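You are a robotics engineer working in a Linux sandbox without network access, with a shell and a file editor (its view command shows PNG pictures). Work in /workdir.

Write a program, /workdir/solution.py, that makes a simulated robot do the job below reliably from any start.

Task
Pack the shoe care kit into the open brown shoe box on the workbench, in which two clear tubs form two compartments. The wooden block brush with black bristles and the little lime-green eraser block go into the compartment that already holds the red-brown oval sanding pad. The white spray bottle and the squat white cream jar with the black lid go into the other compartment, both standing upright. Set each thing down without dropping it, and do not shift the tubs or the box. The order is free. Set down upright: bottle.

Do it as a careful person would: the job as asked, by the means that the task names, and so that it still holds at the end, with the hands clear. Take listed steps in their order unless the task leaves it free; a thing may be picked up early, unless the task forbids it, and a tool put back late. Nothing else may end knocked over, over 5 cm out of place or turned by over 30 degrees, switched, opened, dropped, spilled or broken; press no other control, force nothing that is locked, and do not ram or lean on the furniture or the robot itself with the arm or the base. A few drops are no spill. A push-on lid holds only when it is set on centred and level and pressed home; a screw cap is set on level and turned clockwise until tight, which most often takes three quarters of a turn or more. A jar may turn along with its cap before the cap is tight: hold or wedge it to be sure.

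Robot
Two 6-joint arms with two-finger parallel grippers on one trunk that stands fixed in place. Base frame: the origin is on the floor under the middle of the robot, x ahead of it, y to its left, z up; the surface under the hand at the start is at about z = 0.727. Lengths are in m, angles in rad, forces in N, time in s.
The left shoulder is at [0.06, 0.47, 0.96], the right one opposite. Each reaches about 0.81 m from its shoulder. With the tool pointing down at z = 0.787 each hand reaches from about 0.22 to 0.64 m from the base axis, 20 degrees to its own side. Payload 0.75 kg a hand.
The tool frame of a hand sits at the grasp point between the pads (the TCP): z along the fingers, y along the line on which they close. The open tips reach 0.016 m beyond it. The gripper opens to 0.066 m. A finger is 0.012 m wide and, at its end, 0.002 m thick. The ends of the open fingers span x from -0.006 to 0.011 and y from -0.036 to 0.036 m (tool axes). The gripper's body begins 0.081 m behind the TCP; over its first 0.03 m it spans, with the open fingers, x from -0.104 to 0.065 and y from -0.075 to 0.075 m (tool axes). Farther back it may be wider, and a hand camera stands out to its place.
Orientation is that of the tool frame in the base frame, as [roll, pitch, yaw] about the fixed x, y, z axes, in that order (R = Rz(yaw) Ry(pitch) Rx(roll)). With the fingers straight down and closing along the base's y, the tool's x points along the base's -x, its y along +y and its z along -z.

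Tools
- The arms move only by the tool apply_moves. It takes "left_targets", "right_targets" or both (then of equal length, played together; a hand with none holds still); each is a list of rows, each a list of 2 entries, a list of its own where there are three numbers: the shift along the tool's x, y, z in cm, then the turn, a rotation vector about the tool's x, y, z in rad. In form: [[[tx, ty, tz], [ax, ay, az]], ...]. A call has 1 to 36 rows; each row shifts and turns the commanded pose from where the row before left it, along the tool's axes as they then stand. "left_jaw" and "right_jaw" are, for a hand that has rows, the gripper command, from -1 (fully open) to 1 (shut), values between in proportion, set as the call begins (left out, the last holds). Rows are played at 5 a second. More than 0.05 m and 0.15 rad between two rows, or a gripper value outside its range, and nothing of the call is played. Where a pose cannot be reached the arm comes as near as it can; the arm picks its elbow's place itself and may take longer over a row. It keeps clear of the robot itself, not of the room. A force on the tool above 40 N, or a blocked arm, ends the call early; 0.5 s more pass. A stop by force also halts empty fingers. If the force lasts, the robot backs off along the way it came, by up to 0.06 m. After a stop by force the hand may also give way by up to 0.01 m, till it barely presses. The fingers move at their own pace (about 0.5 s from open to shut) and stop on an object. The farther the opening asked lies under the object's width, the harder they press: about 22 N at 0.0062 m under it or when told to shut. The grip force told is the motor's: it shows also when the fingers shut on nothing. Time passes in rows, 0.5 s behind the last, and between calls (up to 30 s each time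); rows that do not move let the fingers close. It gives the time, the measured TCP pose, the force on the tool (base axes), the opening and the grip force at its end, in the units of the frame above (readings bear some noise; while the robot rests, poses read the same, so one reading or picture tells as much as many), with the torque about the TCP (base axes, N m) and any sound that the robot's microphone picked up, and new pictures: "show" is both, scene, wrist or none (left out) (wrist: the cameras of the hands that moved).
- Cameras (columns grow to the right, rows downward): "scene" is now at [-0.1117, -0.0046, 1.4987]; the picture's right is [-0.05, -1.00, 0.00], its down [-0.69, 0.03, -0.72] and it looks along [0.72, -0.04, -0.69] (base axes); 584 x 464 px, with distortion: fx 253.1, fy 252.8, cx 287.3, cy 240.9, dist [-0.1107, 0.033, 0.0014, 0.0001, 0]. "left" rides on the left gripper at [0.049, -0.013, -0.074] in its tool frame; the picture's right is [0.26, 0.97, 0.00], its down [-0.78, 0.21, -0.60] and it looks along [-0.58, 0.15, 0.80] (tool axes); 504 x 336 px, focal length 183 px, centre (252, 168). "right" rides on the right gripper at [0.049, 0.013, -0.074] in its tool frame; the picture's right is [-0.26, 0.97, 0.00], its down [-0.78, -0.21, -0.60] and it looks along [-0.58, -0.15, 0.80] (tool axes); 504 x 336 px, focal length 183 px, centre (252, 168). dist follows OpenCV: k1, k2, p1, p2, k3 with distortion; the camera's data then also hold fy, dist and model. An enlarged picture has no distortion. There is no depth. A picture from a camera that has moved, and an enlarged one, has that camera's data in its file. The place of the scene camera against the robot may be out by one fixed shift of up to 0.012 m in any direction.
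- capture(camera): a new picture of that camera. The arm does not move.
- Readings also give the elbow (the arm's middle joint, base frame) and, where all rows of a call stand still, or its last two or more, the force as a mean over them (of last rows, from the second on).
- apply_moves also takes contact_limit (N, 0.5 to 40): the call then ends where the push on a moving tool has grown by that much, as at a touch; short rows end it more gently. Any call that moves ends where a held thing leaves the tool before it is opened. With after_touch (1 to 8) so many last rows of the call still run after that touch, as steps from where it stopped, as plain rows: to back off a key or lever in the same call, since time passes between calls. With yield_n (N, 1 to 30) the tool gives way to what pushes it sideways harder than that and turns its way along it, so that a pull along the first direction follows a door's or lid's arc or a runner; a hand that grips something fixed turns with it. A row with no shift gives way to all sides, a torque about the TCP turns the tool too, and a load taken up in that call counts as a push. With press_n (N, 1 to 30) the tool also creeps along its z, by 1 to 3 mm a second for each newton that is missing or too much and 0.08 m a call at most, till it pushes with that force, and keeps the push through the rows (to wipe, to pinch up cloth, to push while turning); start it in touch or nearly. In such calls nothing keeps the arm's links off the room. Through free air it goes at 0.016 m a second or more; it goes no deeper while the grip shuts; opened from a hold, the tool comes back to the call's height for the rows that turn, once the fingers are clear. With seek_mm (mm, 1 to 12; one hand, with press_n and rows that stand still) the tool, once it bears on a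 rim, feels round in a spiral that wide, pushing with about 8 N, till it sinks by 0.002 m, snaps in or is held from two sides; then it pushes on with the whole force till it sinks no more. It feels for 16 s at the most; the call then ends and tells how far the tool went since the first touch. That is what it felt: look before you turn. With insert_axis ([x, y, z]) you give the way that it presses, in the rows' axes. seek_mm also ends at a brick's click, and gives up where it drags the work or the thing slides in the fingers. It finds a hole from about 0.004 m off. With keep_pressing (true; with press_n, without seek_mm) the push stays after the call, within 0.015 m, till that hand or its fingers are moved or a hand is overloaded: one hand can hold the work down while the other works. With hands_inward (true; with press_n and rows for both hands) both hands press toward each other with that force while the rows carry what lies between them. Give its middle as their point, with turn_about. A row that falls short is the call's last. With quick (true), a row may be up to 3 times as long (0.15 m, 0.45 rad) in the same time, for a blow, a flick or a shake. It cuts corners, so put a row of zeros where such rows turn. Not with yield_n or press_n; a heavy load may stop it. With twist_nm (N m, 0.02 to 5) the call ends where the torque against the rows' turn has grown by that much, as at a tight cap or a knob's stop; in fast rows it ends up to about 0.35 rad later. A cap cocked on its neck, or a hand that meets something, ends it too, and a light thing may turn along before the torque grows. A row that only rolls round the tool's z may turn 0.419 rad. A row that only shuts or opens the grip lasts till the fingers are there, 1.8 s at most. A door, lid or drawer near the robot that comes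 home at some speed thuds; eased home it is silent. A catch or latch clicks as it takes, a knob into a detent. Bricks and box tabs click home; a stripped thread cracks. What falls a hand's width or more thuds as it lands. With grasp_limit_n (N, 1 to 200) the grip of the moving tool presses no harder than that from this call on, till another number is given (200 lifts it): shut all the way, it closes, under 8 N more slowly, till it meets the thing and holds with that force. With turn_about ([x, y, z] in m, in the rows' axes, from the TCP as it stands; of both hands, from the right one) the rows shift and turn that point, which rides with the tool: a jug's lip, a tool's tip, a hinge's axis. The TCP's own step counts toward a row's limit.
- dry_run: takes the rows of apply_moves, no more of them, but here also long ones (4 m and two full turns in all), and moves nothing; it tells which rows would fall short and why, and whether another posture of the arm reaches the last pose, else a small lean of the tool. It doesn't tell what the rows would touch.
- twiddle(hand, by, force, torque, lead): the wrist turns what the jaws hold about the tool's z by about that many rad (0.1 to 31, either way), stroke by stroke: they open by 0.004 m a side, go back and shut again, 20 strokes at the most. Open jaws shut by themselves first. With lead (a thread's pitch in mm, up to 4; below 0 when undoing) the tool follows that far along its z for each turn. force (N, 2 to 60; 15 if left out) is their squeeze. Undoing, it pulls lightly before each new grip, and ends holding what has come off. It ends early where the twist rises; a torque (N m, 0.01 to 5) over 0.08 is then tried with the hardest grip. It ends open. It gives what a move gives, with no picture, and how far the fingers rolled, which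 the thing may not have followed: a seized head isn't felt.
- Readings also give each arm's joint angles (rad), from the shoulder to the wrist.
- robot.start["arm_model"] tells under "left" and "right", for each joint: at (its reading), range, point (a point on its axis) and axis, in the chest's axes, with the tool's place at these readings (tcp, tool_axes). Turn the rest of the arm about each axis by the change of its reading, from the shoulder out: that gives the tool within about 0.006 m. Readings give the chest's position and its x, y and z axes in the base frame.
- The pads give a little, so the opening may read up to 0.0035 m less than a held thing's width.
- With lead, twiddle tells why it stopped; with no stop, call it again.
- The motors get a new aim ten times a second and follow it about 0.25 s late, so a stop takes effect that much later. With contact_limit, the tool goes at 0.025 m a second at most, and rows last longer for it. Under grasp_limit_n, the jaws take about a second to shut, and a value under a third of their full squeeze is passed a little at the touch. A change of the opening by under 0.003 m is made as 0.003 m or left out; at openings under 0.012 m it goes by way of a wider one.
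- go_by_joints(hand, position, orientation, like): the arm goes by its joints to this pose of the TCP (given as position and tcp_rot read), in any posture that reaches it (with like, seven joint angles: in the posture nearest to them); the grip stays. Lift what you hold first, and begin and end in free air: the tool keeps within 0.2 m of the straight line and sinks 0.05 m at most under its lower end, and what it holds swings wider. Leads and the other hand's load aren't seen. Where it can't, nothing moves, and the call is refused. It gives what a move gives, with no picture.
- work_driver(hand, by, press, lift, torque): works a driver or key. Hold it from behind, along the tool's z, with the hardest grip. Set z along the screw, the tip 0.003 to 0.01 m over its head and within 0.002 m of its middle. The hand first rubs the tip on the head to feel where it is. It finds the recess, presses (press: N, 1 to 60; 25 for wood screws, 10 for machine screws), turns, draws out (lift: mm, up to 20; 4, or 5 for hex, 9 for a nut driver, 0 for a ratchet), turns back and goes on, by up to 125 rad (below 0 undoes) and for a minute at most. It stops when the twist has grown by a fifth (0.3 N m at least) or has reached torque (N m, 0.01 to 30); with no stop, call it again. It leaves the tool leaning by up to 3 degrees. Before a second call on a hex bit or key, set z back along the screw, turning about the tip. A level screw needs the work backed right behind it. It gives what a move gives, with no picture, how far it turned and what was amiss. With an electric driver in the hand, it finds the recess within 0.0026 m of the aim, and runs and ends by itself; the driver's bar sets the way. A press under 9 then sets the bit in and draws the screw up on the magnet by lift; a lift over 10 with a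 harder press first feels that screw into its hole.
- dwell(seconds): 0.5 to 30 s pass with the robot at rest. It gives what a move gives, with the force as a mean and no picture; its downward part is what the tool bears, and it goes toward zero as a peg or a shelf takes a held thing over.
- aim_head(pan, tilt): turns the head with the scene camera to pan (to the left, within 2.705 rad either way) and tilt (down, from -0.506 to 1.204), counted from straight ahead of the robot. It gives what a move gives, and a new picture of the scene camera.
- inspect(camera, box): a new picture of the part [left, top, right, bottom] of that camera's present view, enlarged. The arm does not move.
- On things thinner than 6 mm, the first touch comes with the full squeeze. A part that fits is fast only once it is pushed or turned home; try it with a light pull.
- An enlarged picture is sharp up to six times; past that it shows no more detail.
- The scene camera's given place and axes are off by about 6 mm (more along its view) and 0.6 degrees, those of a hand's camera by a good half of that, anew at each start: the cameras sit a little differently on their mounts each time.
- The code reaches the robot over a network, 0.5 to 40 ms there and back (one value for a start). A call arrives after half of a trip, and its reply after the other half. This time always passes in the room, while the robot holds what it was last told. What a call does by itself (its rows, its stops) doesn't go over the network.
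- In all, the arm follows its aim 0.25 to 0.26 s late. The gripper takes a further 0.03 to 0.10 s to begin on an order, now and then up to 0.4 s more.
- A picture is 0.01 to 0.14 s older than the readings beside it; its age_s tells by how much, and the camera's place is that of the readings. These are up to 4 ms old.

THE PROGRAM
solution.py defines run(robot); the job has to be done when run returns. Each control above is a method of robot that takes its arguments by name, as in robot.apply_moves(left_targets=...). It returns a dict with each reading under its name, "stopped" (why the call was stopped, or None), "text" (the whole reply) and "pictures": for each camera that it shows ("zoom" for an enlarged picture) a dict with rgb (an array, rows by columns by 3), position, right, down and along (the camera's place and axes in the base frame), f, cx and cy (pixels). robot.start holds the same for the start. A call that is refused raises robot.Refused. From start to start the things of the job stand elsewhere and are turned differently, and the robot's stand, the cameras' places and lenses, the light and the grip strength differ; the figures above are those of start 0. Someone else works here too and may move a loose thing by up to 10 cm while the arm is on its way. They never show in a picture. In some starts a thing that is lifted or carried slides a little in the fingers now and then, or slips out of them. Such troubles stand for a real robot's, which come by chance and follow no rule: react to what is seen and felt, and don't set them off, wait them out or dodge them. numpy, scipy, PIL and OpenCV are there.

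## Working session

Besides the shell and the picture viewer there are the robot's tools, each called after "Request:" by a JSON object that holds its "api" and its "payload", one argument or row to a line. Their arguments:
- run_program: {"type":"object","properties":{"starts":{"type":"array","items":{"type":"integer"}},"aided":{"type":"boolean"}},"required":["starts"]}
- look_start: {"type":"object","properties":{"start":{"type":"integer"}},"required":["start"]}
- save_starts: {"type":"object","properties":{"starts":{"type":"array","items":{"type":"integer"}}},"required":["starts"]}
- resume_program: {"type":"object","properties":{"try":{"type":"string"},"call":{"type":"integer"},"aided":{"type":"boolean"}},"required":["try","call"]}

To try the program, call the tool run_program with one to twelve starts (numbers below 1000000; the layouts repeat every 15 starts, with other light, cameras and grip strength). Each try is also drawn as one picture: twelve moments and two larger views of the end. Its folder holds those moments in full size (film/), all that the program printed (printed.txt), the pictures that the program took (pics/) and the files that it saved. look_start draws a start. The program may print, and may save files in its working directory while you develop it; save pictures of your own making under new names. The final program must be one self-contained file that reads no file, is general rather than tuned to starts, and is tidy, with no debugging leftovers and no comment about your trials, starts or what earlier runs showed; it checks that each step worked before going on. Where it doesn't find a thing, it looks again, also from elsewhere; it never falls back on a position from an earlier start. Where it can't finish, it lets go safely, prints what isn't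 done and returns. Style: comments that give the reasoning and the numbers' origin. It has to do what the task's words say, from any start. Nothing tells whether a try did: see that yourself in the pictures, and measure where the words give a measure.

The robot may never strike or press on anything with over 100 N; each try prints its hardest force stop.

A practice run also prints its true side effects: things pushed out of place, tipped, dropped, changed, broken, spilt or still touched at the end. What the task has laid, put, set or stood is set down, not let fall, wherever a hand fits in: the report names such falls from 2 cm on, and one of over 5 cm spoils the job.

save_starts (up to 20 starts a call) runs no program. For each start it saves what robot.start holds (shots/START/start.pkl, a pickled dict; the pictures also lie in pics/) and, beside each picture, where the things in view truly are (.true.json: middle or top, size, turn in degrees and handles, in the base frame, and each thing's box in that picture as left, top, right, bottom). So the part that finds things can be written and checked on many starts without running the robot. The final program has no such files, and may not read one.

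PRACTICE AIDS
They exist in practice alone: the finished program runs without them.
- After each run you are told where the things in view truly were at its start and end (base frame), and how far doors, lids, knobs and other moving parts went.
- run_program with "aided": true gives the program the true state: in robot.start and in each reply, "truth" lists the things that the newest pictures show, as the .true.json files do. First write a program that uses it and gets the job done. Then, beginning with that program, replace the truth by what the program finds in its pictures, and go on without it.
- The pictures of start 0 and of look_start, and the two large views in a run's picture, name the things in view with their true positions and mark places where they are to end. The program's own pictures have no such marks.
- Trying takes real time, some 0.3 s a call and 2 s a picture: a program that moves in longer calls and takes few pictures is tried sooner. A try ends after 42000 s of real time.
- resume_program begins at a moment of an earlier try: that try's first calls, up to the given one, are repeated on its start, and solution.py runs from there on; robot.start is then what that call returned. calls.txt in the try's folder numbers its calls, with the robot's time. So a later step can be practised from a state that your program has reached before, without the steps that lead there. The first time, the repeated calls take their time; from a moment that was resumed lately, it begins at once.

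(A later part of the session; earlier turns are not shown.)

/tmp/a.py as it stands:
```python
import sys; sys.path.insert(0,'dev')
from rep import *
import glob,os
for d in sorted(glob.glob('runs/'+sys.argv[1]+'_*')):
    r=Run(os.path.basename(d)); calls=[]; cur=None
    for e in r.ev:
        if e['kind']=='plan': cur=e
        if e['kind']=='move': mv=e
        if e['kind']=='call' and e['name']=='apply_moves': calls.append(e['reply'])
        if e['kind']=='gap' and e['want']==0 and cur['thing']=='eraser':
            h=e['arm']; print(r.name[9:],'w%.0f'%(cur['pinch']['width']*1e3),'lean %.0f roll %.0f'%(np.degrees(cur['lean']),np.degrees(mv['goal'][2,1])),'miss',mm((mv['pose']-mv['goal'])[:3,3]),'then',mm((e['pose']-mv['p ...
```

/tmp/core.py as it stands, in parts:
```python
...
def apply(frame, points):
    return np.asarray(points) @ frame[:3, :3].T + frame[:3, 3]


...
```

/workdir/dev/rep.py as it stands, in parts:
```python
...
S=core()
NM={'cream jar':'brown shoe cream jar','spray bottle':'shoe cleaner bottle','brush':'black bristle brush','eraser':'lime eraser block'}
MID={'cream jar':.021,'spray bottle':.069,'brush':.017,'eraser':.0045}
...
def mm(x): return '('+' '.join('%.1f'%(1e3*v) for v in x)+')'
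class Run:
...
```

Request:
{"api": "run_program", "payload": {
  "starts": [1001,20417,31338,45094,50275,61116,77777,88838,99939,123460],
  "aided": true
}}

```text
start 1001: the program ran to its end; ended at 348 s after 223 calls; force stops 0; side effects: none; picture: runs/016_start1001/film.png
truly, at the start (base frame, m): brown shoe cream jar middle [0.5, 0.24, 0.748], turned -90.0 degrees; suds box top [0.55, 0.07, 0.735], turned -90.0 degrees; black bristle brush middle [0.316, -0.179, 0.744], turned -138.0 degrees; rinse box top [0.55, -0.07, 0.735], turned -90.0 degrees; lime eraser block middle [0.316, -0.03, 0.731], turned -149.0 degrees; shoe cleaner bottle middle [0.294, 0.065, 0.796], turned 137.0 degrees; shoe cleaner spray button middle [0.294, 0.065, 0.886], slid to -0.0 (shut 0.0, open 0.006); shoe cleaner spray top middle [0.294, 0.065, 0.863], turned 137.0 degrees; cream jar lid middle [0.5, 0.24, 0.766], turned -90.0 degrees; soapy water box middle [0.55, 0.07, 0.76], turned -90.0 degrees; brown shoe box middle [0.55, 0.0, 0.78], turned -90.0 degrees; rinse water box middle [0.55, -0.07, 0.762], turned -90.0 degrees; oval sanding pad middle [0.55, -0.07, 0.737], turned -90.0 degrees
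truly, at the end (base frame, m): brown shoe cream jar middle [0.588, 0.059, 0.756], turned -90.0 degrees; suds box top [0.551, 0.069, 0.735], turned -90.0 degrees; black bristle brush middle [0.546, -0.071, 0.756], turned 156.0 degrees; lime eraser block middle [0.575, -0.053, 0.744], turned 165.0 degrees; shoe cleaner bottle middle [0.519, 0.069, 0.804], turned 178.0 degrees; brown shoe box lid middle [0.39, -0.53, 0.742], turned -90.0 degrees
truly, parts that move: shoe cleaner spray button slides from 0 (shut) to 6 (open) mm: -0 at the start, -0 to -0 on the way, -0 at the end; sneaker tongue turns from 0 (shut) to 115 (open) degrees: 6 at the start, 6 to 6 on the way, 6 at the end
robot time 348 s, 223 calls, cpu 44 s

start 20417: the program ran to its end; ended at 411 s after 251 calls; force stops 0; side effects: none; picture: runs/016_start20417/film.png
truly, at the start (base frame, m): brown shoe cream jar middle [0.45, 0.19, 0.748], turned -90.0 degrees; suds box top [0.5, 0.02, 0.735], turned -90.0 degrees; black bristle brush middle [0.399, -0.344, 0.744], turned -114.0 degrees; rinse box top [0.5, -0.12, 0.735], turned -90.0 degrees; lime eraser block middle [0.234, -0.228, 0.731], turned -76.0 degrees; shoe cleaner bottle middle [0.337, 0.153, 0.796], turned 18.0 degrees; shoe cleaner spray button middle [0.337, 0.153, 0.886], slid to -0.0 (shut 0.0, open 0.006); shoe cleaner spray top middle [0.337, 0.153, 0.863], turned 18.0 degrees; cream jar lid middle [0.45, 0.19, 0.766], turned -90.0 degrees; soapy water box middle [0.5, 0.02, 0.76], turned -90.0 degrees; brown shoe box middle [0.5, -0.05, 0.78], turned -90.0 degrees; rinse water box middle [0.5, -0.12, 0.762], turned -90.0 degrees; oval sanding pad middle [0.5, -0.12, 0.737], turned -90.0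 degrees
truly, at the end (base frame, m): brown shoe cream jar middle [0.534, 0.015, 0.756], turned -60.0 degrees; suds box top [0.501, 0.019, 0.735], turned -90.0 degrees; black bristle brush middle [0.515, -0.127, 0.756], turned 179.0 degrees; rinse box top [0.501, -0.119, 0.735], turned -90.0 degrees; lime eraser block middle [0.508, -0.096, 0.744], turned 0.0 degrees; shoe cleaner bottle middle [0.469, 0.029, 0.804], turned 19.0 degrees; brown shoe box lid middle [0.34, -0.58, 0.742], turned -90.0 degrees; black trainer middle [0.533, -0.5, 0.779], turned 90.0 degrees
truly, parts that move: shoe cleaner spray button slides from 0 (shut) to 6 (open) mm: -0 at the start, -0 to -0 on the way, -0 at the end; sneaker tongue turns from 0 (shut) to 115 (open) degrees: 6 at the start, 6 to 6 on the way, 6 at the end
Packing the eraser: the eraser is no longer where it was.
robot time 410 s, 251 calls, cpu 69 s

start 31338: the program ran to its end; ended at 352 s after 223 calls; force stops 0; side effects: none; picture: runs/016_start31338/film.png
truly, at the start (base frame, m): brown shoe cream jar middle [0.45, 0.29, 0.748], turned -90.0 degrees; suds box top [0.5, 0.12, 0.735], turned -90.0 degrees; black bristle brush middle [0.397, -0.235, 0.744], turned 53.0 degrees; rinse box top [0.5, -0.02, 0.735], turned -90.0 degrees; lime eraser block middle [0.348, -0.121, 0.731], turned -16.0 degrees; shoe cleaner bottle middle [0.25, 0.092, 0.796], turned -50.0 degrees; shoe cleaner spray button middle [0.25, 0.092, 0.886], slid to -0.0 (shut 0.0, open 0.006); shoe cleaner spray top middle [0.25, 0.092, 0.863], turned -50.0 degrees; rinse water box middle [0.5, -0.02, 0.762], turned -90.0 degrees; oval sanding pad middle [0.5, -0.02, 0.737], turned -90.0 degrees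; brown shoe box middle [0.5, 0.05, 0.78], turned -90.0 degrees; cream jar lid middle [0.45, 0.29, 0.766], turned -90.0 degrees; soapy water box middle [0.5, 0.12, 0.76], turned -90.0 degrees
truly, at the end (base frame, m): brown shoe cream jar middle [0.531, 0.119, 0.756], turned -10.0 degrees; suds box top [0.5, 0.12, 0.735], turned -90.0 degrees; black bristle brush middle [0.518, -0.027, 0.756], turned 1.0 degrees; rinse box top [0.5, -0.019, 0.735], turned -90.0 degrees; lime eraser block middle [0.516, 0.003, 0.744], turned 1.0 degrees; shoe cleaner bottle middle [0.465, 0.107, 0.804], turned -19.0 degrees; brown shoe box lid middle [0.34, -0.48, 0.742], turned -90.0 degrees; sponge middle [0.535, -0.655, 0.743]; black trainer middle [0.533, -0.4, 0.779], turned 90.0 degrees
truly, parts that move: shoe cleaner spray button slides from 0 (shut) to 6 (open) mm: -0 at the start, -0 to -0 on the way, -0 at the end; sneaker tongue turns from 0 (shut) to 115 (open) degrees: 6 at the start, 6 to 6 on the way, 6 at the end
robot time 352 s, 223 calls, cpu 46 s

start 45094: the program ran to its end; ended at 353 s after 224 calls; force stops 0; side effects: none; picture: runs/016_start45094/film.png
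truly, at the start (base frame, m): brown shoe cream jar middle [0.45, 0.24, 0.748], turned -90.0 degrees; suds box top [0.5, 0.07, 0.735], turned -90.0 degrees; black bristle brush middle [0.306, -0.322, 0.744], turned -8.0 degrees; rinse box top [0.5, -0.07, 0.735], turned -90.0 degrees; lime eraser block middle [0.304, -0.178, 0.731], turned 137.0 degrees; shoe cleaner bottle middle [0.291, 0.268, 0.796], turned 8.0 degrees; shoe cleaner spray button middle [0.291, 0.268, 0.886], slid to -0.0 (shut 0.0, open 0.006); shoe cleaner spray top middle [0.291, 0.268, 0.863], turned 8.0 degrees; cream jar lid middle [0.45, 0.24, 0.766], turned -90.0 degrees; soapy water box middle [0.5, 0.07, 0.76], turned -90.0 degrees; brown shoe box middle [0.5, 0.0, 0.78], turned -90.0 degrees; rinse water box middle [0.5, -0.07, 0.762], turned -90.0 degrees; oval sanding pad middle [0.5, -0.07, 0.737], turned -90.0 degrees; sneaker tongue middle [0.758, 0.067, 0.837], turned to 6.0 degrees (shut 0.0, open 115.0)
truly, at the end (base frame, m): brown shoe cream jar middle [0.531, 0.065, 0.756], turned -100.0 degrees; suds box top [0.5, 0.07, 0.735], turned -90.0 degrees; black bristle brush middle [0.507, -0.083, 0.756], turned -7.0 degrees; rinse box top [0.498, -0.07, 0.735], turned -90.0 degrees; lime eraser block middle [0.5, -0.049, 0.744], turned 180.0 degrees; shoe cleaner bottle middle [0.466, 0.069, 0.804], turned 58.0 degrees; brown shoe box lid middle [0.34, -0.53, 0.742], turned -90.0 degrees; black trainer middle [0.533, -0.45, 0.779], turned 90.0 degrees
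truly, parts that move: shoe cleaner spray button slides from 0 (shut) to 6 (open) mm: -0 at the start, -0 to -0 on the way, -0 at the end; sneaker tongue turns from 0 (shut) to 115 (open) degrees: 6 at the start, 6 to 6 on the way, 6 at the end
robot time 353 s, 224 calls, cpu 52 s

start 50275: the program ran to its end; ended at 355 s after 224 calls; force stops 0; side effects: none; picture: runs/016_start50275/film.png
truly, at the start (base frame, m): brown shoe cream jar middle [0.45, 0.29, 0.748], turned -90.0 degrees; suds box top [0.5, 0.12, 0.735], turned -90.0 degrees; black bristle brush middle [0.4, -0.243, 0.744], turned 51.0 degrees; rinse box top [0.5, -0.02, 0.735], turned -90.0 degrees; lime eraser block middle [0.307, -0.078, 0.731], turned -46.0 degrees; shoe cleaner bottle middle [0.342, 0.267, 0.796], turned 149.0 degrees; shoe cleaner spray button middle [0.342, 0.267, 0.886], slid to -0.0 (shut 0.0, open 0.006); shoe cleaner spray top middle [0.342, 0.267, 0.863], turned 149.0 degrees; cream jar lid middle [0.45, 0.29, 0.766], turned -90.0 degrees; soapy water box middle [0.5, 0.12, 0.76], turned -90.0 degrees; rinse water box middle [0.5, -0.02, 0.762], turned -90.0 degrees; oval sanding pad middle [0.5, -0.02, 0.737], turned -90.0 degrees; brown shoe box middle [0.5, 0.05, 0.78], turned -90.0 degrees; sneaker tongue middle [0.758, 0.117, 0.837], turned to 6.0 degrees (shut 0.0, open 115.0)
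truly, at the end (base frame, m): brown shoe cream jar middle [0.53, 0.124, 0.756], turned 60.0 degrees; suds box top [0.501, 0.12, 0.735], turned -90.0 degrees; black bristle brush middle [0.518, -0.026, 0.756], turned 13.0 degrees; rinse box top [0.5, -0.019, 0.735], turned -90.0 degrees; lime eraser block middle [0.505, 0.006, 0.744], turned 1.0 degrees; shoe cleaner bottle middle [0.47, 0.105, 0.804], turned 179.0 degrees; brown shoe box lid middle [0.34, -0.48, 0.742], turned -90.0 degrees; sponge middle [0.535, -0.655, 0.743]; black trainer middle [0.533, -0.4, 0.779], turned 90.0 degrees
truly, parts that move: shoe cleaner spray button slides from 0 (shut) to 6 (open) mm: -0 at the start, -0 to -0 on the way, -0 at the end; sneaker tongue turns from 0 (shut) to 115 (open) degrees: 6 at the start, 6 to 6 on the way, 6 at the end
robot time 355 s, 224 calls, cpu 47 s

start 61116: the program ran to its end; ended at 371 s after 226 calls; force stops 0; side effects: none; picture: runs/016_start61116/film.png
truly, at the start (base frame, m): brown shoe cream jar middle [0.4, 0.29, 0.748], turned -90.0 degrees; suds box top [0.45, 0.12, 0.735], turned -90.0 degrees; black bristle brush middle [0.318, -0.231, 0.744], turned 86.0 degrees; rinse box top [0.45, -0.02, 0.735], turned -90.0 degrees; lime eraser block middle [0.307, -0.114, 0.731], turned 2.0 degrees; shoe cleaner bottle middle [0.246, 0.171, 0.796], turned 83.0 degrees; shoe cleaner spray button middle [0.246, 0.171, 0.886], slid to -0.0 (shut 0.0, open 0.006); shoe cleaner spray top middle [0.246, 0.171, 0.863], turned 83.0 degrees; cream jar lid middle [0.4, 0.29, 0.766], turned -90.0 degrees; soapy water box middle [0.45, 0.12, 0.76], turned -90.0 degrees; rinse water box middle [0.45, -0.02, 0.762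], turned -90.0 degrees; oval sanding pad middle [0.45, -0.02, 0.737], turned -90.0 degrees; brown shoe box middle [0.45, 0.05, 0.78], turned -90.0 degrees
truly, at the end (base frame, m): brown shoe cream jar middle [0.482, 0.123, 0.756], turned 1.0 degrees; suds box top [0.451, 0.119, 0.735], turned -90.0 degrees; black bristle brush middle [0.453, -0.016, 0.756], turned 17.0 degrees; rinse box top [0.452, -0.019, 0.735], turned -90.0 degrees; lime eraser block middle [0.495, -0.041, 0.744], turned -14.0 degrees; shoe cleaner bottle middle [0.42, 0.115, 0.804], turned -67.0 degrees; brown shoe box lid middle [0.29, -0.48, 0.742], turned -90.0 degrees; black trainer middle [0.483, -0.4, 0.779], turned 90.0 degrees; sponge middle [0.485, -0.655, 0.743]
truly, parts that move: shoe cleaner spray button slides from 0 (shut) to 6 (open) mm: -0 at the start, -0 to -0 on the way, -0 at the end; shoe dryer door turns from 0 (shut) to 115 (open) degrees: 0 at the start, 0 to 0 on the way, 0 at the end; sneaker tongue turns from 0 (shut) to 115 (open) degrees: 6 at the start, 6 to 6 on the way, 6 at the end
robot time 371 s, 226 calls, cpu 57 s

start 77777: the program ran to its end; ended at 414 s after 254 calls; force stops 0; side effects: none; picture: runs/016_start77777/film.png
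truly, at the start (base frame, m): brown shoe cream jar middle [0.45, 0.19, 0.748], turned -90.0 degrees; suds box top [0.5, 0.02, 0.735], turned -90.0 degrees; black bristle brush middle [0.399, -0.344, 0.744], turned -114.0 degrees; rinse box top [0.5, -0.12, 0.735], turned -90.0 degrees; lime eraser block middle [0.234, -0.228, 0.731], turned -76.0 degrees; shoe cleaner bottle middle [0.337, 0.153, 0.796], turned 18.0 degrees; shoe cleaner spray button middle [0.337, 0.153, 0.886], slid to -0.0 (shut 0.0, open 0.006); shoe cleaner spray top middle [0.337, 0.153, 0.863], turned 18.0 degrees; rinse water box middle [0.5, -0.12, 0.762], turned -90.0 degrees; oval sanding pad middle [0.5, -0.12, 0.737], turned -90.0 degrees; brown shoe box middle [0.5, -0.05, 0.78], turned -90.0 degrees; cream jar lid middle [0.45, 0.19, 0.766], turned -90.0 degrees; soapy water box middle [0.5, 0.02, 0.76], turned -90.0 degrees; black trainer middle [0.533, -0.5, 0.779], turned 90.0 degrees; brown shoe box lid middle [0.34, -0.58, 0.742], turned -90.0 degrees
truly, at the end (base frame, m): brown shoe cream jar middle [0.53, 0.012, 0.756], turned -61.0 degrees; suds box top [0.5, 0.02, 0.735], turned -90.0 degrees; black bristle brush middle [0.511, -0.126, 0.756], turned 179.0 degrees; rinse box top [0.5, -0.12, 0.735], turned -90.0 degrees; lime eraser block middle [0.504, -0.096, 0.744], turned -180.0 degrees; shoe cleaner bottle middle [0.465, 0.031, 0.804], turned 38.0 degrees; brown shoe box lid middle [0.34, -0.58, 0.742], turned -90.0 degrees; black trainer middle [0.533, -0.5, 0.779], turned 90.0 degrees
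truly, parts that move: shoe cleaner spray button slides from 0 (shut) to 6 (open) mm: -0 at the start, -0 to -0 on the way, -0 at the end; sneaker tongue turns from 0 (shut) to 115 (open) degrees: 6 at the start, 6 to 6 on the way, 6 at the end
Packing the eraser: the eraser is no longer where it was.
robot time 414 s, 254 calls, cpu 68 s

start 88838: the program ran to its end; ended at 409 s after 252 calls; force stops 0; side effects: none; picture: runs/016_start88838/film.png
truly, at the start (base frame, m): brown shoe cream jar middle [0.45, 0.24, 0.748], turned -90.0 degrees; suds box top [0.5, 0.07, 0.735], turned -90.0 degrees; black bristle brush middle [0.517, -0.231, 0.744], turned -46.0 degrees; rinse box top [0.5, -0.07, 0.735], turned -90.0 degrees; lime eraser block middle [0.309, 0.022, 0.731], turned -6.0 degrees; shoe cleaner bottle middle [0.354, 0.236, 0.796], turned 104.0 degrees; shoe cleaner spray button middle [0.354, 0.236, 0.886], slid to -0.0 (shut 0.0, open 0.006); shoe cleaner spray top middle [0.354, 0.236, 0.863], turned 104.0 degrees; cream jar lid middle [0.45, 0.24, 0.766], turned -90.0 degrees; rinse water box middle [0.5, -0.07, 0.762], turned -90.0 degrees; brown shoe box middle [0.5, 0.0, 0.78], turned -90.0 degrees; oval sanding pad middle [0.5, -0.07, 0.737], turned -90.0 degrees; soapy water box middle [0.5, 0.07, 0.76], turned -90.0 degrees; sneaker tongue middle [0.758, 0.068, 0.837], turned to 6.0 degrees (shut 0.0, open 115.0)
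truly, at the end (base frame, m): brown shoe cream jar middle [0.532, 0.061, 0.756], turned -10.0 degrees; suds box top [0.501, 0.069, 0.735], turned -90.0 degrees; black bristle brush middle [0.503, -0.076, 0.756], turned 179.0 degrees; rinse box top [0.502, -0.068, 0.735], turned -90.0 degrees; lime eraser block middle [0.51, -0.039, 0.744], turned 1.0 degrees; shoe cleaner bottle middle [0.467, 0.068, 0.804], turned 154.0 degrees; brown shoe box lid middle [0.34, -0.53, 0.742], turned -90.0 degrees; black trainer middle [0.533, -0.45, 0.779], turned 90.0 degrees
truly, parts that move: shoe cleaner spray button slides from 0 (shut) to 6 (open) mm: -0 at the start, -0 to -0 on the way, -0 at the end; sneaker tongue turns from 0 (shut) to 115 (open) degrees: 6 at the start, 6 to 6 on the way, 6 at the end
Packing the eraser: the eraser is no longer where it was.
robot time 410 s, 252 calls, cpu 61 s

start 99939: the program ran to its end; ended at 472 s after 292 calls; force stops 1, the hardest at 40 N; side effects: none; picture: runs/016_start99939/film.png
truly, at the start (base frame, m): brown shoe cream jar middle [0.45, 0.34, 0.748], turned -90.0 degrees; suds box top [0.5, 0.17, 0.735], turned -90.0 degrees; black bristle brush middle [0.284, -0.217, 0.744], turned 139.0 degrees; rinse box top [0.5, 0.03, 0.735], turned -90.0 degrees; lime eraser block middle [0.259, -0.001, 0.731], turned 1.0 degrees; shoe cleaner bottle middle [0.264, 0.294, 0.796], turned -53.0 degrees; shoe cleaner spray button middle [0.264, 0.294, 0.886], slid to -0.0 (shut 0.0, open 0.006); shoe cleaner spray top middle [0.264, 0.294, 0.863], turned -53.0 degrees; rinse water box middle [0.5, 0.03, 0.762], turned -90.0 degrees; oval sanding pad middle [0.5, 0.03, 0.737], turned -90.0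 degrees; brown shoe box middle [0.5, 0.1, 0.78], turned -90.0 degrees; cream jar lid middle [0.45, 0.34, 0.766], turned -90.0 degrees; soapy water box middle [0.5, 0.17, 0.76], turned -90.0 degrees; black trainer middle [0.533, -0.35, 0.779], turned 90.0 degrees
truly, at the end (base frame, m): brown shoe cream jar middle [0.53, 0.174, 0.756], turned 0.0 degrees; suds box top [0.501, 0.17, 0.735], turned -90.0 degrees; black bristle brush middle [0.505, 0.028, 0.756], turned -162.0 degrees; rinse box top [0.498, 0.028, 0.735], turned -90.0 degrees; lime eraser block middle [0.542, 0.004, 0.743], turned 20.0 degrees; shoe cleaner bottle middle [0.467, 0.157, 0.804], turned -3.0 degrees; brown shoe box lid middle [0.34, -0.43, 0.742], turned -90.0 degrees; sponge middle [0.535, -0.605, 0.743]
truly, parts that move: shoe cleaner spray button slides from 0 (shut) to 6 (open) mm: -0 at the start, -0 to -0 on the way, -0 at the end; shoe dryer door turns from 0 (shut) to 115 (open) degrees: 0 at the start, 0 to 0 on the way, 0 at the end; sneaker tongue turns from 0 (shut) to 115 (open) degrees: 6 at the start, 6 to 6 on the way, 6 at the end; dryer heat dial turns from -50 (shut) to 50 (open) degrees: -50 at the start, -50 to -50 on the way, -50 at the end
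Packing the brush: something is in the way of the right hand.
Packing the brush: the brush is no longer where it was.
robot time 472 s, 292 calls, cpu 57 s

start 123460: the program ran to its end; ended at 366 s after 229 calls; force stops 0; side effects: none; picture: runs/016_start123460/film.png
truly, at the start (base frame, m): brown shoe cream jar middle [0.45, 0.29, 0.748], turned -90.0 degrees; suds box top [0.5, 0.12, 0.735], turned -90.0 degrees; black bristle brush middle [0.4, -0.243, 0.744], turned 51.0 degrees; rinse box top [0.5, -0.02, 0.735], turned -90.0 degrees; lime eraser block middle [0.307, -0.078, 0.731], turned -46.0 degrees; shoe cleaner bottle middle [0.342, 0.267, 0.796], turned 149.0 degrees; shoe cleaner spray button middle [0.342, 0.267, 0.886], slid to -0.0 (shut 0.0, open 0.006); shoe cleaner spray top middle [0.342, 0.267, 0.863], turned 149.0 degrees; rinse water box middle [0.5, -0.02, 0.762], turned -90.0 degrees; oval sanding pad middle [0.5, -0.02, 0.737], turned -90.0 degrees; brown shoe box middle [0.5, 0.05, 0.78], turned -90.0 degrees; soapy water box middle [0.5, 0.12, 0.76], turned -90.0 degrees; cream jar lid middle [0.45, 0.29, 0.766], turned -90.0 degrees
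truly, at the end (base frame, m): brown shoe cream jar middle [0.528, 0.125, 0.756], turned 60.0 degrees; suds box top [0.5, 0.12, 0.735], turned -90.0 degrees; black bristle brush middle [0.514, -0.027, 0.756], turned 2.0 degrees; rinse box top [0.496, -0.021, 0.735], turned -90.0 degrees; lime eraser block middle [0.504, 0.006, 0.744], turned 1.0 degrees; shoe cleaner bottle middle [0.468, 0.107, 0.804], turned 0.0 degrees; brown shoe box lid middle [0.34, -0.48, 0.742], turned -90.0 degrees; sponge middle [0.535, -0.655, 0.743]; black trainer middle [0.533, -0.4, 0.779], turned 90.0 degrees
truly, parts that move: shoe cleaner spray button slides from 0 (shut) to 6 (open) mm: -0 at the start, -0 to -0 on the way, -0 at the end; sneaker tongue turns from 0 (shut) to 115 (open) degrees: 6 at the start, 6 to 6 on the way, 6 at the end
robot time 366 s, 229 calls, cpu 46 s
```

```bash
cd /workdir; python dev/summ.py 016 | grep -v '^cal' | cut -c1-215; python /tmp/a.py 016
```

```text
== 016_start1001
123 release eraser high 0.002
== 016_start123460
158 inhand brush v54 q0.78 err (-0.9 1.1 1.3) yaw -0.1 tilt 1/1 slide (-3.7 0.4 3.0) [-0.7  0.3 -0.1]
== 016_start20417
43 fit brush v22 q0.58 err (-10.7 1.5 -0.0) yaw 7.1 confirm<follow
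45 fit brush v23 q0.55 err (-10.5 2.9 -0.0) yaw 5.9 confirm<follow
99 TROUBLE the eraser is no longer where it was ['track', 'take', 'pack']
== 016_start31338
161 inhand brush v56 q0.69 err (-5.7 0.6 1.3) yaw 0.4 tilt 8/10 slide (2.3 0.6 -1.6) [ 2.3 -1.3 -0.4]
== 016_start45094
== 016_start50275
== 016_start61116
43 fit eraser v22 q0.52 err (-1.5 -10.0 0.5) yaw -10.3 confirm<follow
107 fit spray bottle v39 q0.19 err (-0.6 0.0 0.0) confirm<follow
109 inhand eraser v40 q0.44 err (-3.9 -1.7 3.6) yaw 0.3 tilt 6/7 slide (1.0 -0.8 1.9) [0.1 0.8 0. ]
== 016_start77777
43 fit brush v22 q0.58 err (-10.8 1.9 -0.0) yaw 6.7 confirm<follow
45 fit brush v23 q0.53 err (-10.3 5.3 0.0) yaw 7.1 confirm<follow
102 TROUBLE the eraser is no longer where it was ['track', 'take', 'pack']
== 016_start88838
99 TROUBLE the eraser is no longer where it was ['track', 'take', 'pack']
== 016_start99939
157 extra stops so far: 1, the hardest at 40 N | stopped in row 4 (right hand): the force on the tool passed its limit at 40 N (the readings are from afte ['call', 'move', 'descend', 'carry']
159 TROUBLE something is in the way of the right hand ['descend', 'carry', 'pack']
190 TROUBLE the brush is no longer where it was ['track', 'take', 'pack']
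223 inhand brush v74 q0.79 err (-3.4 -0.6 3.7) yaw 0.3 slide (-4.0 -0.3 -1.7) [ 0.2 -0.3 -0.2]
1001 w34 lean 20 roll -0 miss (0.4 0.3 -0.3) then (-0.3 0.4 -0.0) Fz [6.7, 12.2, 2.8, 2.1] gap 30.0 33.6
123460 w34 lean 20 roll 0 miss (0.0 -0.0 -0.4) then (0.3 -0.2 -0.1) Fz [6.1, 12.5, 4.4, 3.4] gap 30.4 31.3
20417 w34 lean 10 roll 0 miss (2.6 2.7 0.8) then (0.9 1.0 0.4) Fz [7.6, 13.7, 3.9, 2.4] gap 30.5 33.0
31338 w34 lean 15 roll -0 miss (0.0 -0.0 -0.4) then (-3.5 1.4 -0.1) Fz [6.4, 8.2, 2.5, 4.3] gap 31.0 21.0
45094 w34 lean 10 roll 0 miss (-0.1 0.1 -0.5) then (2.1 0.1 0.4) Fz [7.2, 11.4, 5.8, 2.6] gap 30.0 32.3
50275 w34 lean 20 roll -0 miss (0.3 1.4 0.4) then (-0.6 0.2 -0.4) Fz [6.4, 13.3, 4.6, 3.3] gap 30.2 32.9
61116 w12 lean 20 roll -6 miss (0.2 -0.3 -0.4) then (0.1 1.1 -0.5) Fz [5.2, 4.5, 3.1, 5.0] gap 9.9 33.0
77777 w34 lean 15 roll 0 miss (0.2 -0.1 -0.2) then (1.7 -2.7 -0.1) Fz [6.9, 24.7, 11.9, 9.4] gap 30.3 32.9
88838 w34 lean 10 roll 6 miss (0.4 0.5 -0.1) then (-0.1 0.7 0.3) Fz [6.6, 11.0, 4.7, 4.2] gap 30.6 33.1
99939 w34 lean 20 roll 0 miss (-0.1 -0.1 -0.4) then (-0.4 -0.1 0.1) Fz [6.0, 16.1, 4.2, 1.5] gap 30.0 31.3
```

```bash
cd /workdir && python dev/rep.py 016_start99939 all 150 245 | grep -v 'gap r\|survey' | cut -c1-230; cat > /tmp/b.py <<'E'
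import sys; sys.path.insert(0,'dev')
from rep import *
r=Run(sys.argv[1]); h=sys.argv[2]
for e in r.ev:
    if int(sys.argv[3])<=e['n']<=int(sys.argv[4]):
        if e['kind']=='move': print(e['n'],'goal',e['goal'][:3,3].round(3),'miss',mm((e['pose']-e['goal'])[:3,3]),'lag',((e['cmd']-e['angles'])*1e3).round(),'drag',e['drag'].round(1),'stray',mm(e['stray'][:3]))
        if e['kind']=='call' and e['name']=='apply_moves': print(e['n'],'   ',e['reply'][h+'_joint angles'][1:4:2],e['reply'][h+'_contact_force'],len(e['args'][h+'_targets']),bool(e['reply']['stopped']))
E
python /tmp/b.py 016_start99939 right 154 160
```

```text
150 fit spray bottle v52 q0.85 err (-0.7 0.4 0.1) confirm<follow
151 carry: 788[0 -1 -5] 
152 inhand brush v53 q0.82 err (-3.7 -1.0 3.1) yaw 0.8 slide (0.2 0.8 0.5) [-0.7 -0.8  0.3]
152 final brush (511.0 30.9 760.6) yaw 25 tilt 7 clear (6.6 7.1 7.1 6.0)
154 travel: 895[0 1 -1] 
155 inhand brush v54 q0.63 err (-1.5 0.8 0.9) yaw -0.5 tilt 6/7 slide (-0.1 0.3 1.8) [-0.3 -0.1  0.8]
155 final brush (511.0 30.9 760.7) yaw 25 tilt 7 clear (7.1 4.9 6.6 6.0)
157 extra stops so far: 1, the hardest at 40 N | stopped in row 4 (right hand): the force on the tool passed its limit at 40 N (the readings are from after the stop); the commanded pose is now the measured one
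158 carry: 879[1 1 3] 859[1 2 13] 
159 TROUBLE something is in the way of the right hand
162 travel: 818[7 5 10] 
163 lower: 795[2 1 3] 783[2 1 2] 775[-2 -1 -1] 771[0 -1 0] 768[0 0 1] 765[0 0 3] 762[1 1 5] 
170 release [(' brush', [0.293, -0.21, 0.744], 0.727, 0)]
171 let_go: 768[0 0 0] 
173 let_go: 793[-1 0 -2] 823[-1 0 0] 940[1 -1 4] 
180 PLAN brush right c2.21 lean 35 {'width': 0.036, 'z': 0.021, 'ahead': 0.02, 'yaw': 0.0, 'cost': 0.3}
181 travel: 940[3 0 12] 
182 fit brush v60 q0.55 err (-3.9 3.5 0.0) yaw 0.3 confirm<follow
183 travel: 940[2 1 4] 
185 take: 839[4 4 7] 824[3 2 2] 
187 fit brush v61 q0.77 err (-2.3 -1.6 4.9) yaw -0.5 confirm<track
188 take: 808[4 0 1] 793[1 0 1] 
190 fit brush v62 q0.07 err (-28.2 -92.1 1.6) yaw 1.2 confirm<track
190 TROUBLE the brush is no longer where it was
191 release [(' brush', [0.319, -0.118, 0.744], 0.727, 0)]
192 let_go: 794[0 0 0] 
194 let_go: 818[-3 -1 -2] 848[2 0 0] 940[0 -1 6] 
204 PLAN brush left c0.72 lean 20 {'width': 0.036, 'z': 0.021, 'ahead': 0.0, 'yaw': 0.0, 'cost': 0.0}
205 travel: 942[0 0 -5] 
206 fit brush v70 q0.59 err (-1.2 -1.8 0.1) yaw 0.2 confirm<follow
207 travel: 942[-1 1 -3] 
208 gap l 56 -> 55.9
209 take: 841[1 0 5] 826[1 0 0] 
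211 fit brush v71 q0.73 err (-3.6 -0.0 3.7) yaw 0.1 confirm<track
212 take: 808[1 1 1] 793[0 0 -1] 
214 fit brush v72 q0.75 err (-4.6 0.5 4.1) yaw -0.2 confirm<track
215 take: 789[-1 0 -4] 785[0 -1 1] 784[0 -2 1] 773[1 0 3] 769[0 2 -3] 
220 gap l 0 -> 34.8
221 fit spray bottle v73 q0.28 err (-14.2 -10.8 -0.0) confirm<follow
221 fit spray bottle v73 q0.18 err (104.4 -45.1 0.0) seek<follow
222 carry: 786[0 2 -5] 
223 inhand brush v74 q0.79 err (-3.4 -0.6 3.7) yaw 0.3 slide (-4.0 -0.3 -1.7) [ 0.2 -0.3 -0.2]
223 final brush (501.1 31.7 760.6) yaw 18 tilt 7 clear (8.4 20.2 8.8 10.1)
224 travel: 891[1 -1 8] 
225 inhand brush v75 q0.73 err (-1.1 0.0 2.2) yaw 0.1 tilt 7/7 slide (-4.0 -0.2 -1.4) [-0.  -0.2 -0.1]
225 final brush (501.1 31.7 760.7) yaw 18 tilt 7 clear (8.4 20.7 8.6 10.1)
227 carry: 874[0 0 -1] 854[-1 0 -2] 834[1 0 -2] 814[2 0 1] 
231 inhand brush v77 q0.72 err (-1.3 -1.2 2.5) yaw -0.1 tilt 6/7 slide (-4.2 -0.4 -1.5) [ 0.  -0.9  0.2]
232 lower: 806[0 -1 2] 794[-1 0 -1] 786[-1 0 -1] 782[0 0 0] 779[0 -1 1] 776[1 -1 3] 773[1 -2 6] 
239 SHIFT oval sanding pad(2.0 -1.0)
239 release [(' brush', [0.504, 0.03, 0.759], 0.739, 7)]
240 let_go: 779[1 -1 0] 
241 gap l 43 -> 42.9
242 let_go: 804[1 0 -5] 834[-1 1 -2] 942[-1 3 4] 
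245 gap l 66 -> 65.9
154     [1.059, 0.52] [-20.6, -28.7, -2.2] 3 False
154 goal [0.532 0.039 0.895] miss (-0.3 1.0 -1.2) lag [  1. -28.  26.  -9. -18.   8.] drag [ 1.  1.  1. -1. -1.  1.] stray (0.1 -0.7 0.8)
157     [1.028, 0.639] [-16.3, -21.6, -2.2] 4 True
158     [1.028, 0.63] [16.7, 22.3, -1.1] 3 False
158 goal [0.531 0.039 0.879] miss (0.7 0.6 3.0) lag [ -1. -28.  16.  -3. -12.  10.] drag [-0.4 -0.   1.  -1.  -1.   1. ] stray (-0.8 -0.9 -7.9)
159     [1.033, 0.654] [2.9, 5.1, 5.3] 4 False
159 goal [0.531 0.039 0.859] miss (1.5 2.2 13.5) lag [ -1.   8.  20.  -7. -15.  10.] drag [-0.6  1.   1.  -1.  -1.   1. ] stray (-1.6 -2.2 -16.2)
160     [1.033, 0.654] [3.6, 5.0, 5.5] 4 False
```

```bash
cd /workdir && python dev/rep.py 016_start88838 all 130 160 | grep -v 'gap r\|survey' | cut -c1-200; cat > /tmp/c.py <<'E'
import sys; sys.path.insert(0,'dev')
from rep import *
import glob,os
for d in sorted(glob.glob('runs/01[56]_*')):
    r=Run(os.path.basename(d)); b=next(e for e in r.ev if e['kind']=='box'); T=b['truth']
    print(r.name[9:],[mm((inv(r.W)@f)[:2,3]-T[n]['centre'][:2]) for f,n in zip(b['tubs'],('rinse water box','soapy water box'))],end='; ')
E
python /tmp/c.py
```

```text
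131 fit spray bottle v50 q0.85 err (-0.6 0.3 0.1) confirm<follow
132 carry: 768[0 -1 -5] 
133 inhand eraser v51 q0.42 err (-1.8 -0.6 3.2) yaw -2.1 tilt 6/0 slide (4.3 -0.0 2.1) [ 0.1  0.  -0.2]
133 final eraser (500.7 -47.1 743.9) yaw -0 tilt 3 clear (11.7 16.7 17.9 14.6)
134 travel: 869[-1 0 1] 
135 inhand eraser v52 q0.48 err (-1.9 -1.3 2.4) yaw -2.0 tilt 4/7 slide (3.9 0.2 2.1) [ 0.  -0.  -0.2]
135 final eraser (500.7 -47.1 743.9) yaw -0 tilt 3 clear (12.1 16.5 17.9 14.6)
137 carry: 852[0 -1 2] 832[1 0 1] 812[0 0 0] 792[0 0 0] 
141 inhand eraser v54 q0.38 err (-2.1 -1.7 2.3) yaw -2.2 tilt 3/7 slide (3.8 0.2 2.2) [ 0.1 -0.  -0.2]
142 lower: 784[0 0 -1] 772[1 0 2] 764[0 0 0] 760[0 0 2] 757[1 1 5] 754[3 3 7] 
148 SHIFT oval sanding pad(2.0 2.0)
148 release [(' block', [0.506, -0.043, 0.744], 0.739, 0)]
149 let_go: 761[1 1 0] 
151 let_go: 785[-1 -1 -7] 815[0 -1 -3] 942[-3 -4 4] 
155 inspect_tub: 941[-1 -1 -4] 
156 SHIFT oval sanding pad(1.0 2.0)
156 fit eraser v56 q0.64 err (-0.4 0.9 -0.5) yaw -3.1 confirm<inspect_tub
160 PLAN brush right c0.51 lean 10 {'width': 0.036, 'z': 0.021, 'ahead': 0.0, 'yaw': 0.0, 'cost': 0.0}
15 ['(0.7 0.2)', '(0.2 -0.2)']; 16 ['(0.7 0.3)', '(0.2 -0.3)']; 17 ['(0.5 0.6)', '(0.2 0.0)']; 18 ['(0.5 -0.0)', '(0.1 -0.4)']; 20 ['(0.6 0.5)', '(0.3 0.1)']; 21 ['(0.8 0.0)', '(0.3 -0.4)']; 22 ['(0.6 0.2)', '(0.2 -0.2)']; 23 ['(0.6 0.2)', '(0.2 -0.2)']; 24 ['(0.6 -0.3)', '(0.2 -0.8)']; 26 ['(0.2 0.2)', '(0.3 -0.3)']; 1001 ['(0.3 0.1)', '(0.2 -0.2)']; 123460 ['(0.5 -0.0)', '(0.2 -0.4)']; 20417 ['(0.6 0.5)', '(0.2 0.0)']; 31338 ['(0.5 -0.1)', '(0.1 -0.4)']; 45094 ['(0.5 0.2)', '(0.2 -0.2)']; 50275 ['(0.7 -0.0)', '(0.2 -0.4)']; 61116 ['(0.9 -0.1)', '(0.1 -0.5)']; 77777 ['(0.7 0.5)', '(0.3 0.1)']; 88838 ['(0.6 0.2)', '(0.1 -0.2)']; 99939 ['(0.7 -0.3)', '(0.2 -0.7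)']; 
```

```bash
cd /workdir && cat > dev/lowstat.py <<'E'
import sys; sys.path.insert(0,'/workdir/dev')
from rep import *
import glob,os
out={k:[] for k in NM}
for d in sorted(glob.glob('/workdir/runs/'+sys.argv[1]+'_*')):
    r=Run(os.path.basename(d)); seq=[]; rel=None
    for e in r.ev:
        k=e['kind']
        if k=='plan': cur=e['thing']; seq=[]; rel=None; tub='rinse water box' if cur in('brush','eraser') else 'soapy water box'
        if k=='final': fin=S.apply(inv(r.W)@e['frame'],S.UP*MID[cur])
        if k=='inhand': T0=r.views[e['view']][1]
        if k=='move' and e['who'][0]=='lower': seq.append(int(round((e['pose']-e['goal'])[2,3]*1e3)))
        if k=='release': rel=r.views[e['view']][1]
        if k=='view' and rel and 'inspect_tub' in e['who'] and seq:
            T=r.views[e['view']][1]; c=lambda A,n:np.array(A[n]['centre'][:2])*1e3
            out[cur].append((r.name[9:],seq,*(c(rel,NM[cur])-fin[:2]*1e3),(rel[NM[cur]]['foot_top_z'][0]-T[NM[cur]]['foot_top_z'][0])*1e3,*(c(T,NM[cur])-c(rel,NM[cur])),*(c(rel,tub)-c(T0,tub)),*(c(T,tub)-c(rel,tub)))); rel=None
print('      miss x y | fall | moved on release x y | tub on lowering | tub on release')
for k,v in out.items():
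    a=np.array([x[2:] for x in v]); print(k,len(a),'\n mean',a.mean(0).round(1),'\n max ',abs(a).max(0).round(1),'\n',' '.join(','.join(map(str,x[1])) for x in v))
E
python dev/lowstat.py '01[56]'
```

```text
      miss x y | fall | moved on release x y | tub on lowering | tub on release
cream jar 20 
 mean [ 2.9 -0.7 -0.3  0.5 -0.4  0.2  0.   0.1 -0. ] 
 max  [4.8 2.6 1.  1.  2.  1.  0.  1.  1. ] 
 2,2,2,4 5,3,4 0,1,4 1,0,2,5 0,0,3,6 0,0,2,5 -1,0,3,5 1,2,3,7 -1,0,3,6 0,1,3,5 -1,0,3,6 1,1,4 -2,0,3,6 1,1,4 0,1,3,6 2,1,4 1,0,3,6 0,0,3,6 0,2,3,5 0,1,4
spray bottle 20 
 mean [ 2.7 -0.6 -0.1  0.4 -0.3  0.2 -0.4  0.2 -0.1] 
 max  [5.3 2.  1.  3.  2.  1.  1.  1.  1. ] 
 -3,-1,2,5 0,0,3,6 0,2,3,6 0,1,3,6 0,0,2,5 0,0,3,6 1,0,3,6 1,1,3,6 1,2,5 4,1,3,6 -2,1,3,6 -1,0,3,6 2,2,3,6 0,1,4 1,0,3,6 0,1,4 1,1,3,6 0,3,3,6 2,1,3,6 -1,1,4
brush 20 
 mean [ 3.1  0.4 -0.1  0.4 -0.7  0.2  0.2  0.2 -0. ] 
 max  [6.5 2.1 1.  2.  2.  1.  1.  1.  1. ] 
 -2,1,2,5 4,0,3,5 1,1,3,6 0,1,2,4 -1,0,3,6 0,0,3,4 1,1,3,6 -2,1,3,6 0,1,4 3,0,3,6 0,2,4 -1,0,1,4 -2,1,3,6 0,1,3,4 -3,1,3,5 1,5,6 0,1,4 0,1,3,6 -1,1,3,6 0,1,3,6
eraser 20 
 mean [ 3.9 -0.2  1.2 -0.4 -0.   0.6  0.2 -1.5  0.2] 
 max  [5.9 4.1 4.  2.  2.  3.  2.  4.  2. ] 
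 -2,4 -1,1,4 0,1,4 -2,0,2,5 1,1,1,4 -1,2,5 -1,2,4 0,0,3,6 3,0,2,6 3,0,3,6 0,1,4 4,2,4 1,1,4 0,0,3,5 0,2,5 0,1,4 1,2,5 2,1,4 2,5,7 -2,1,4
```

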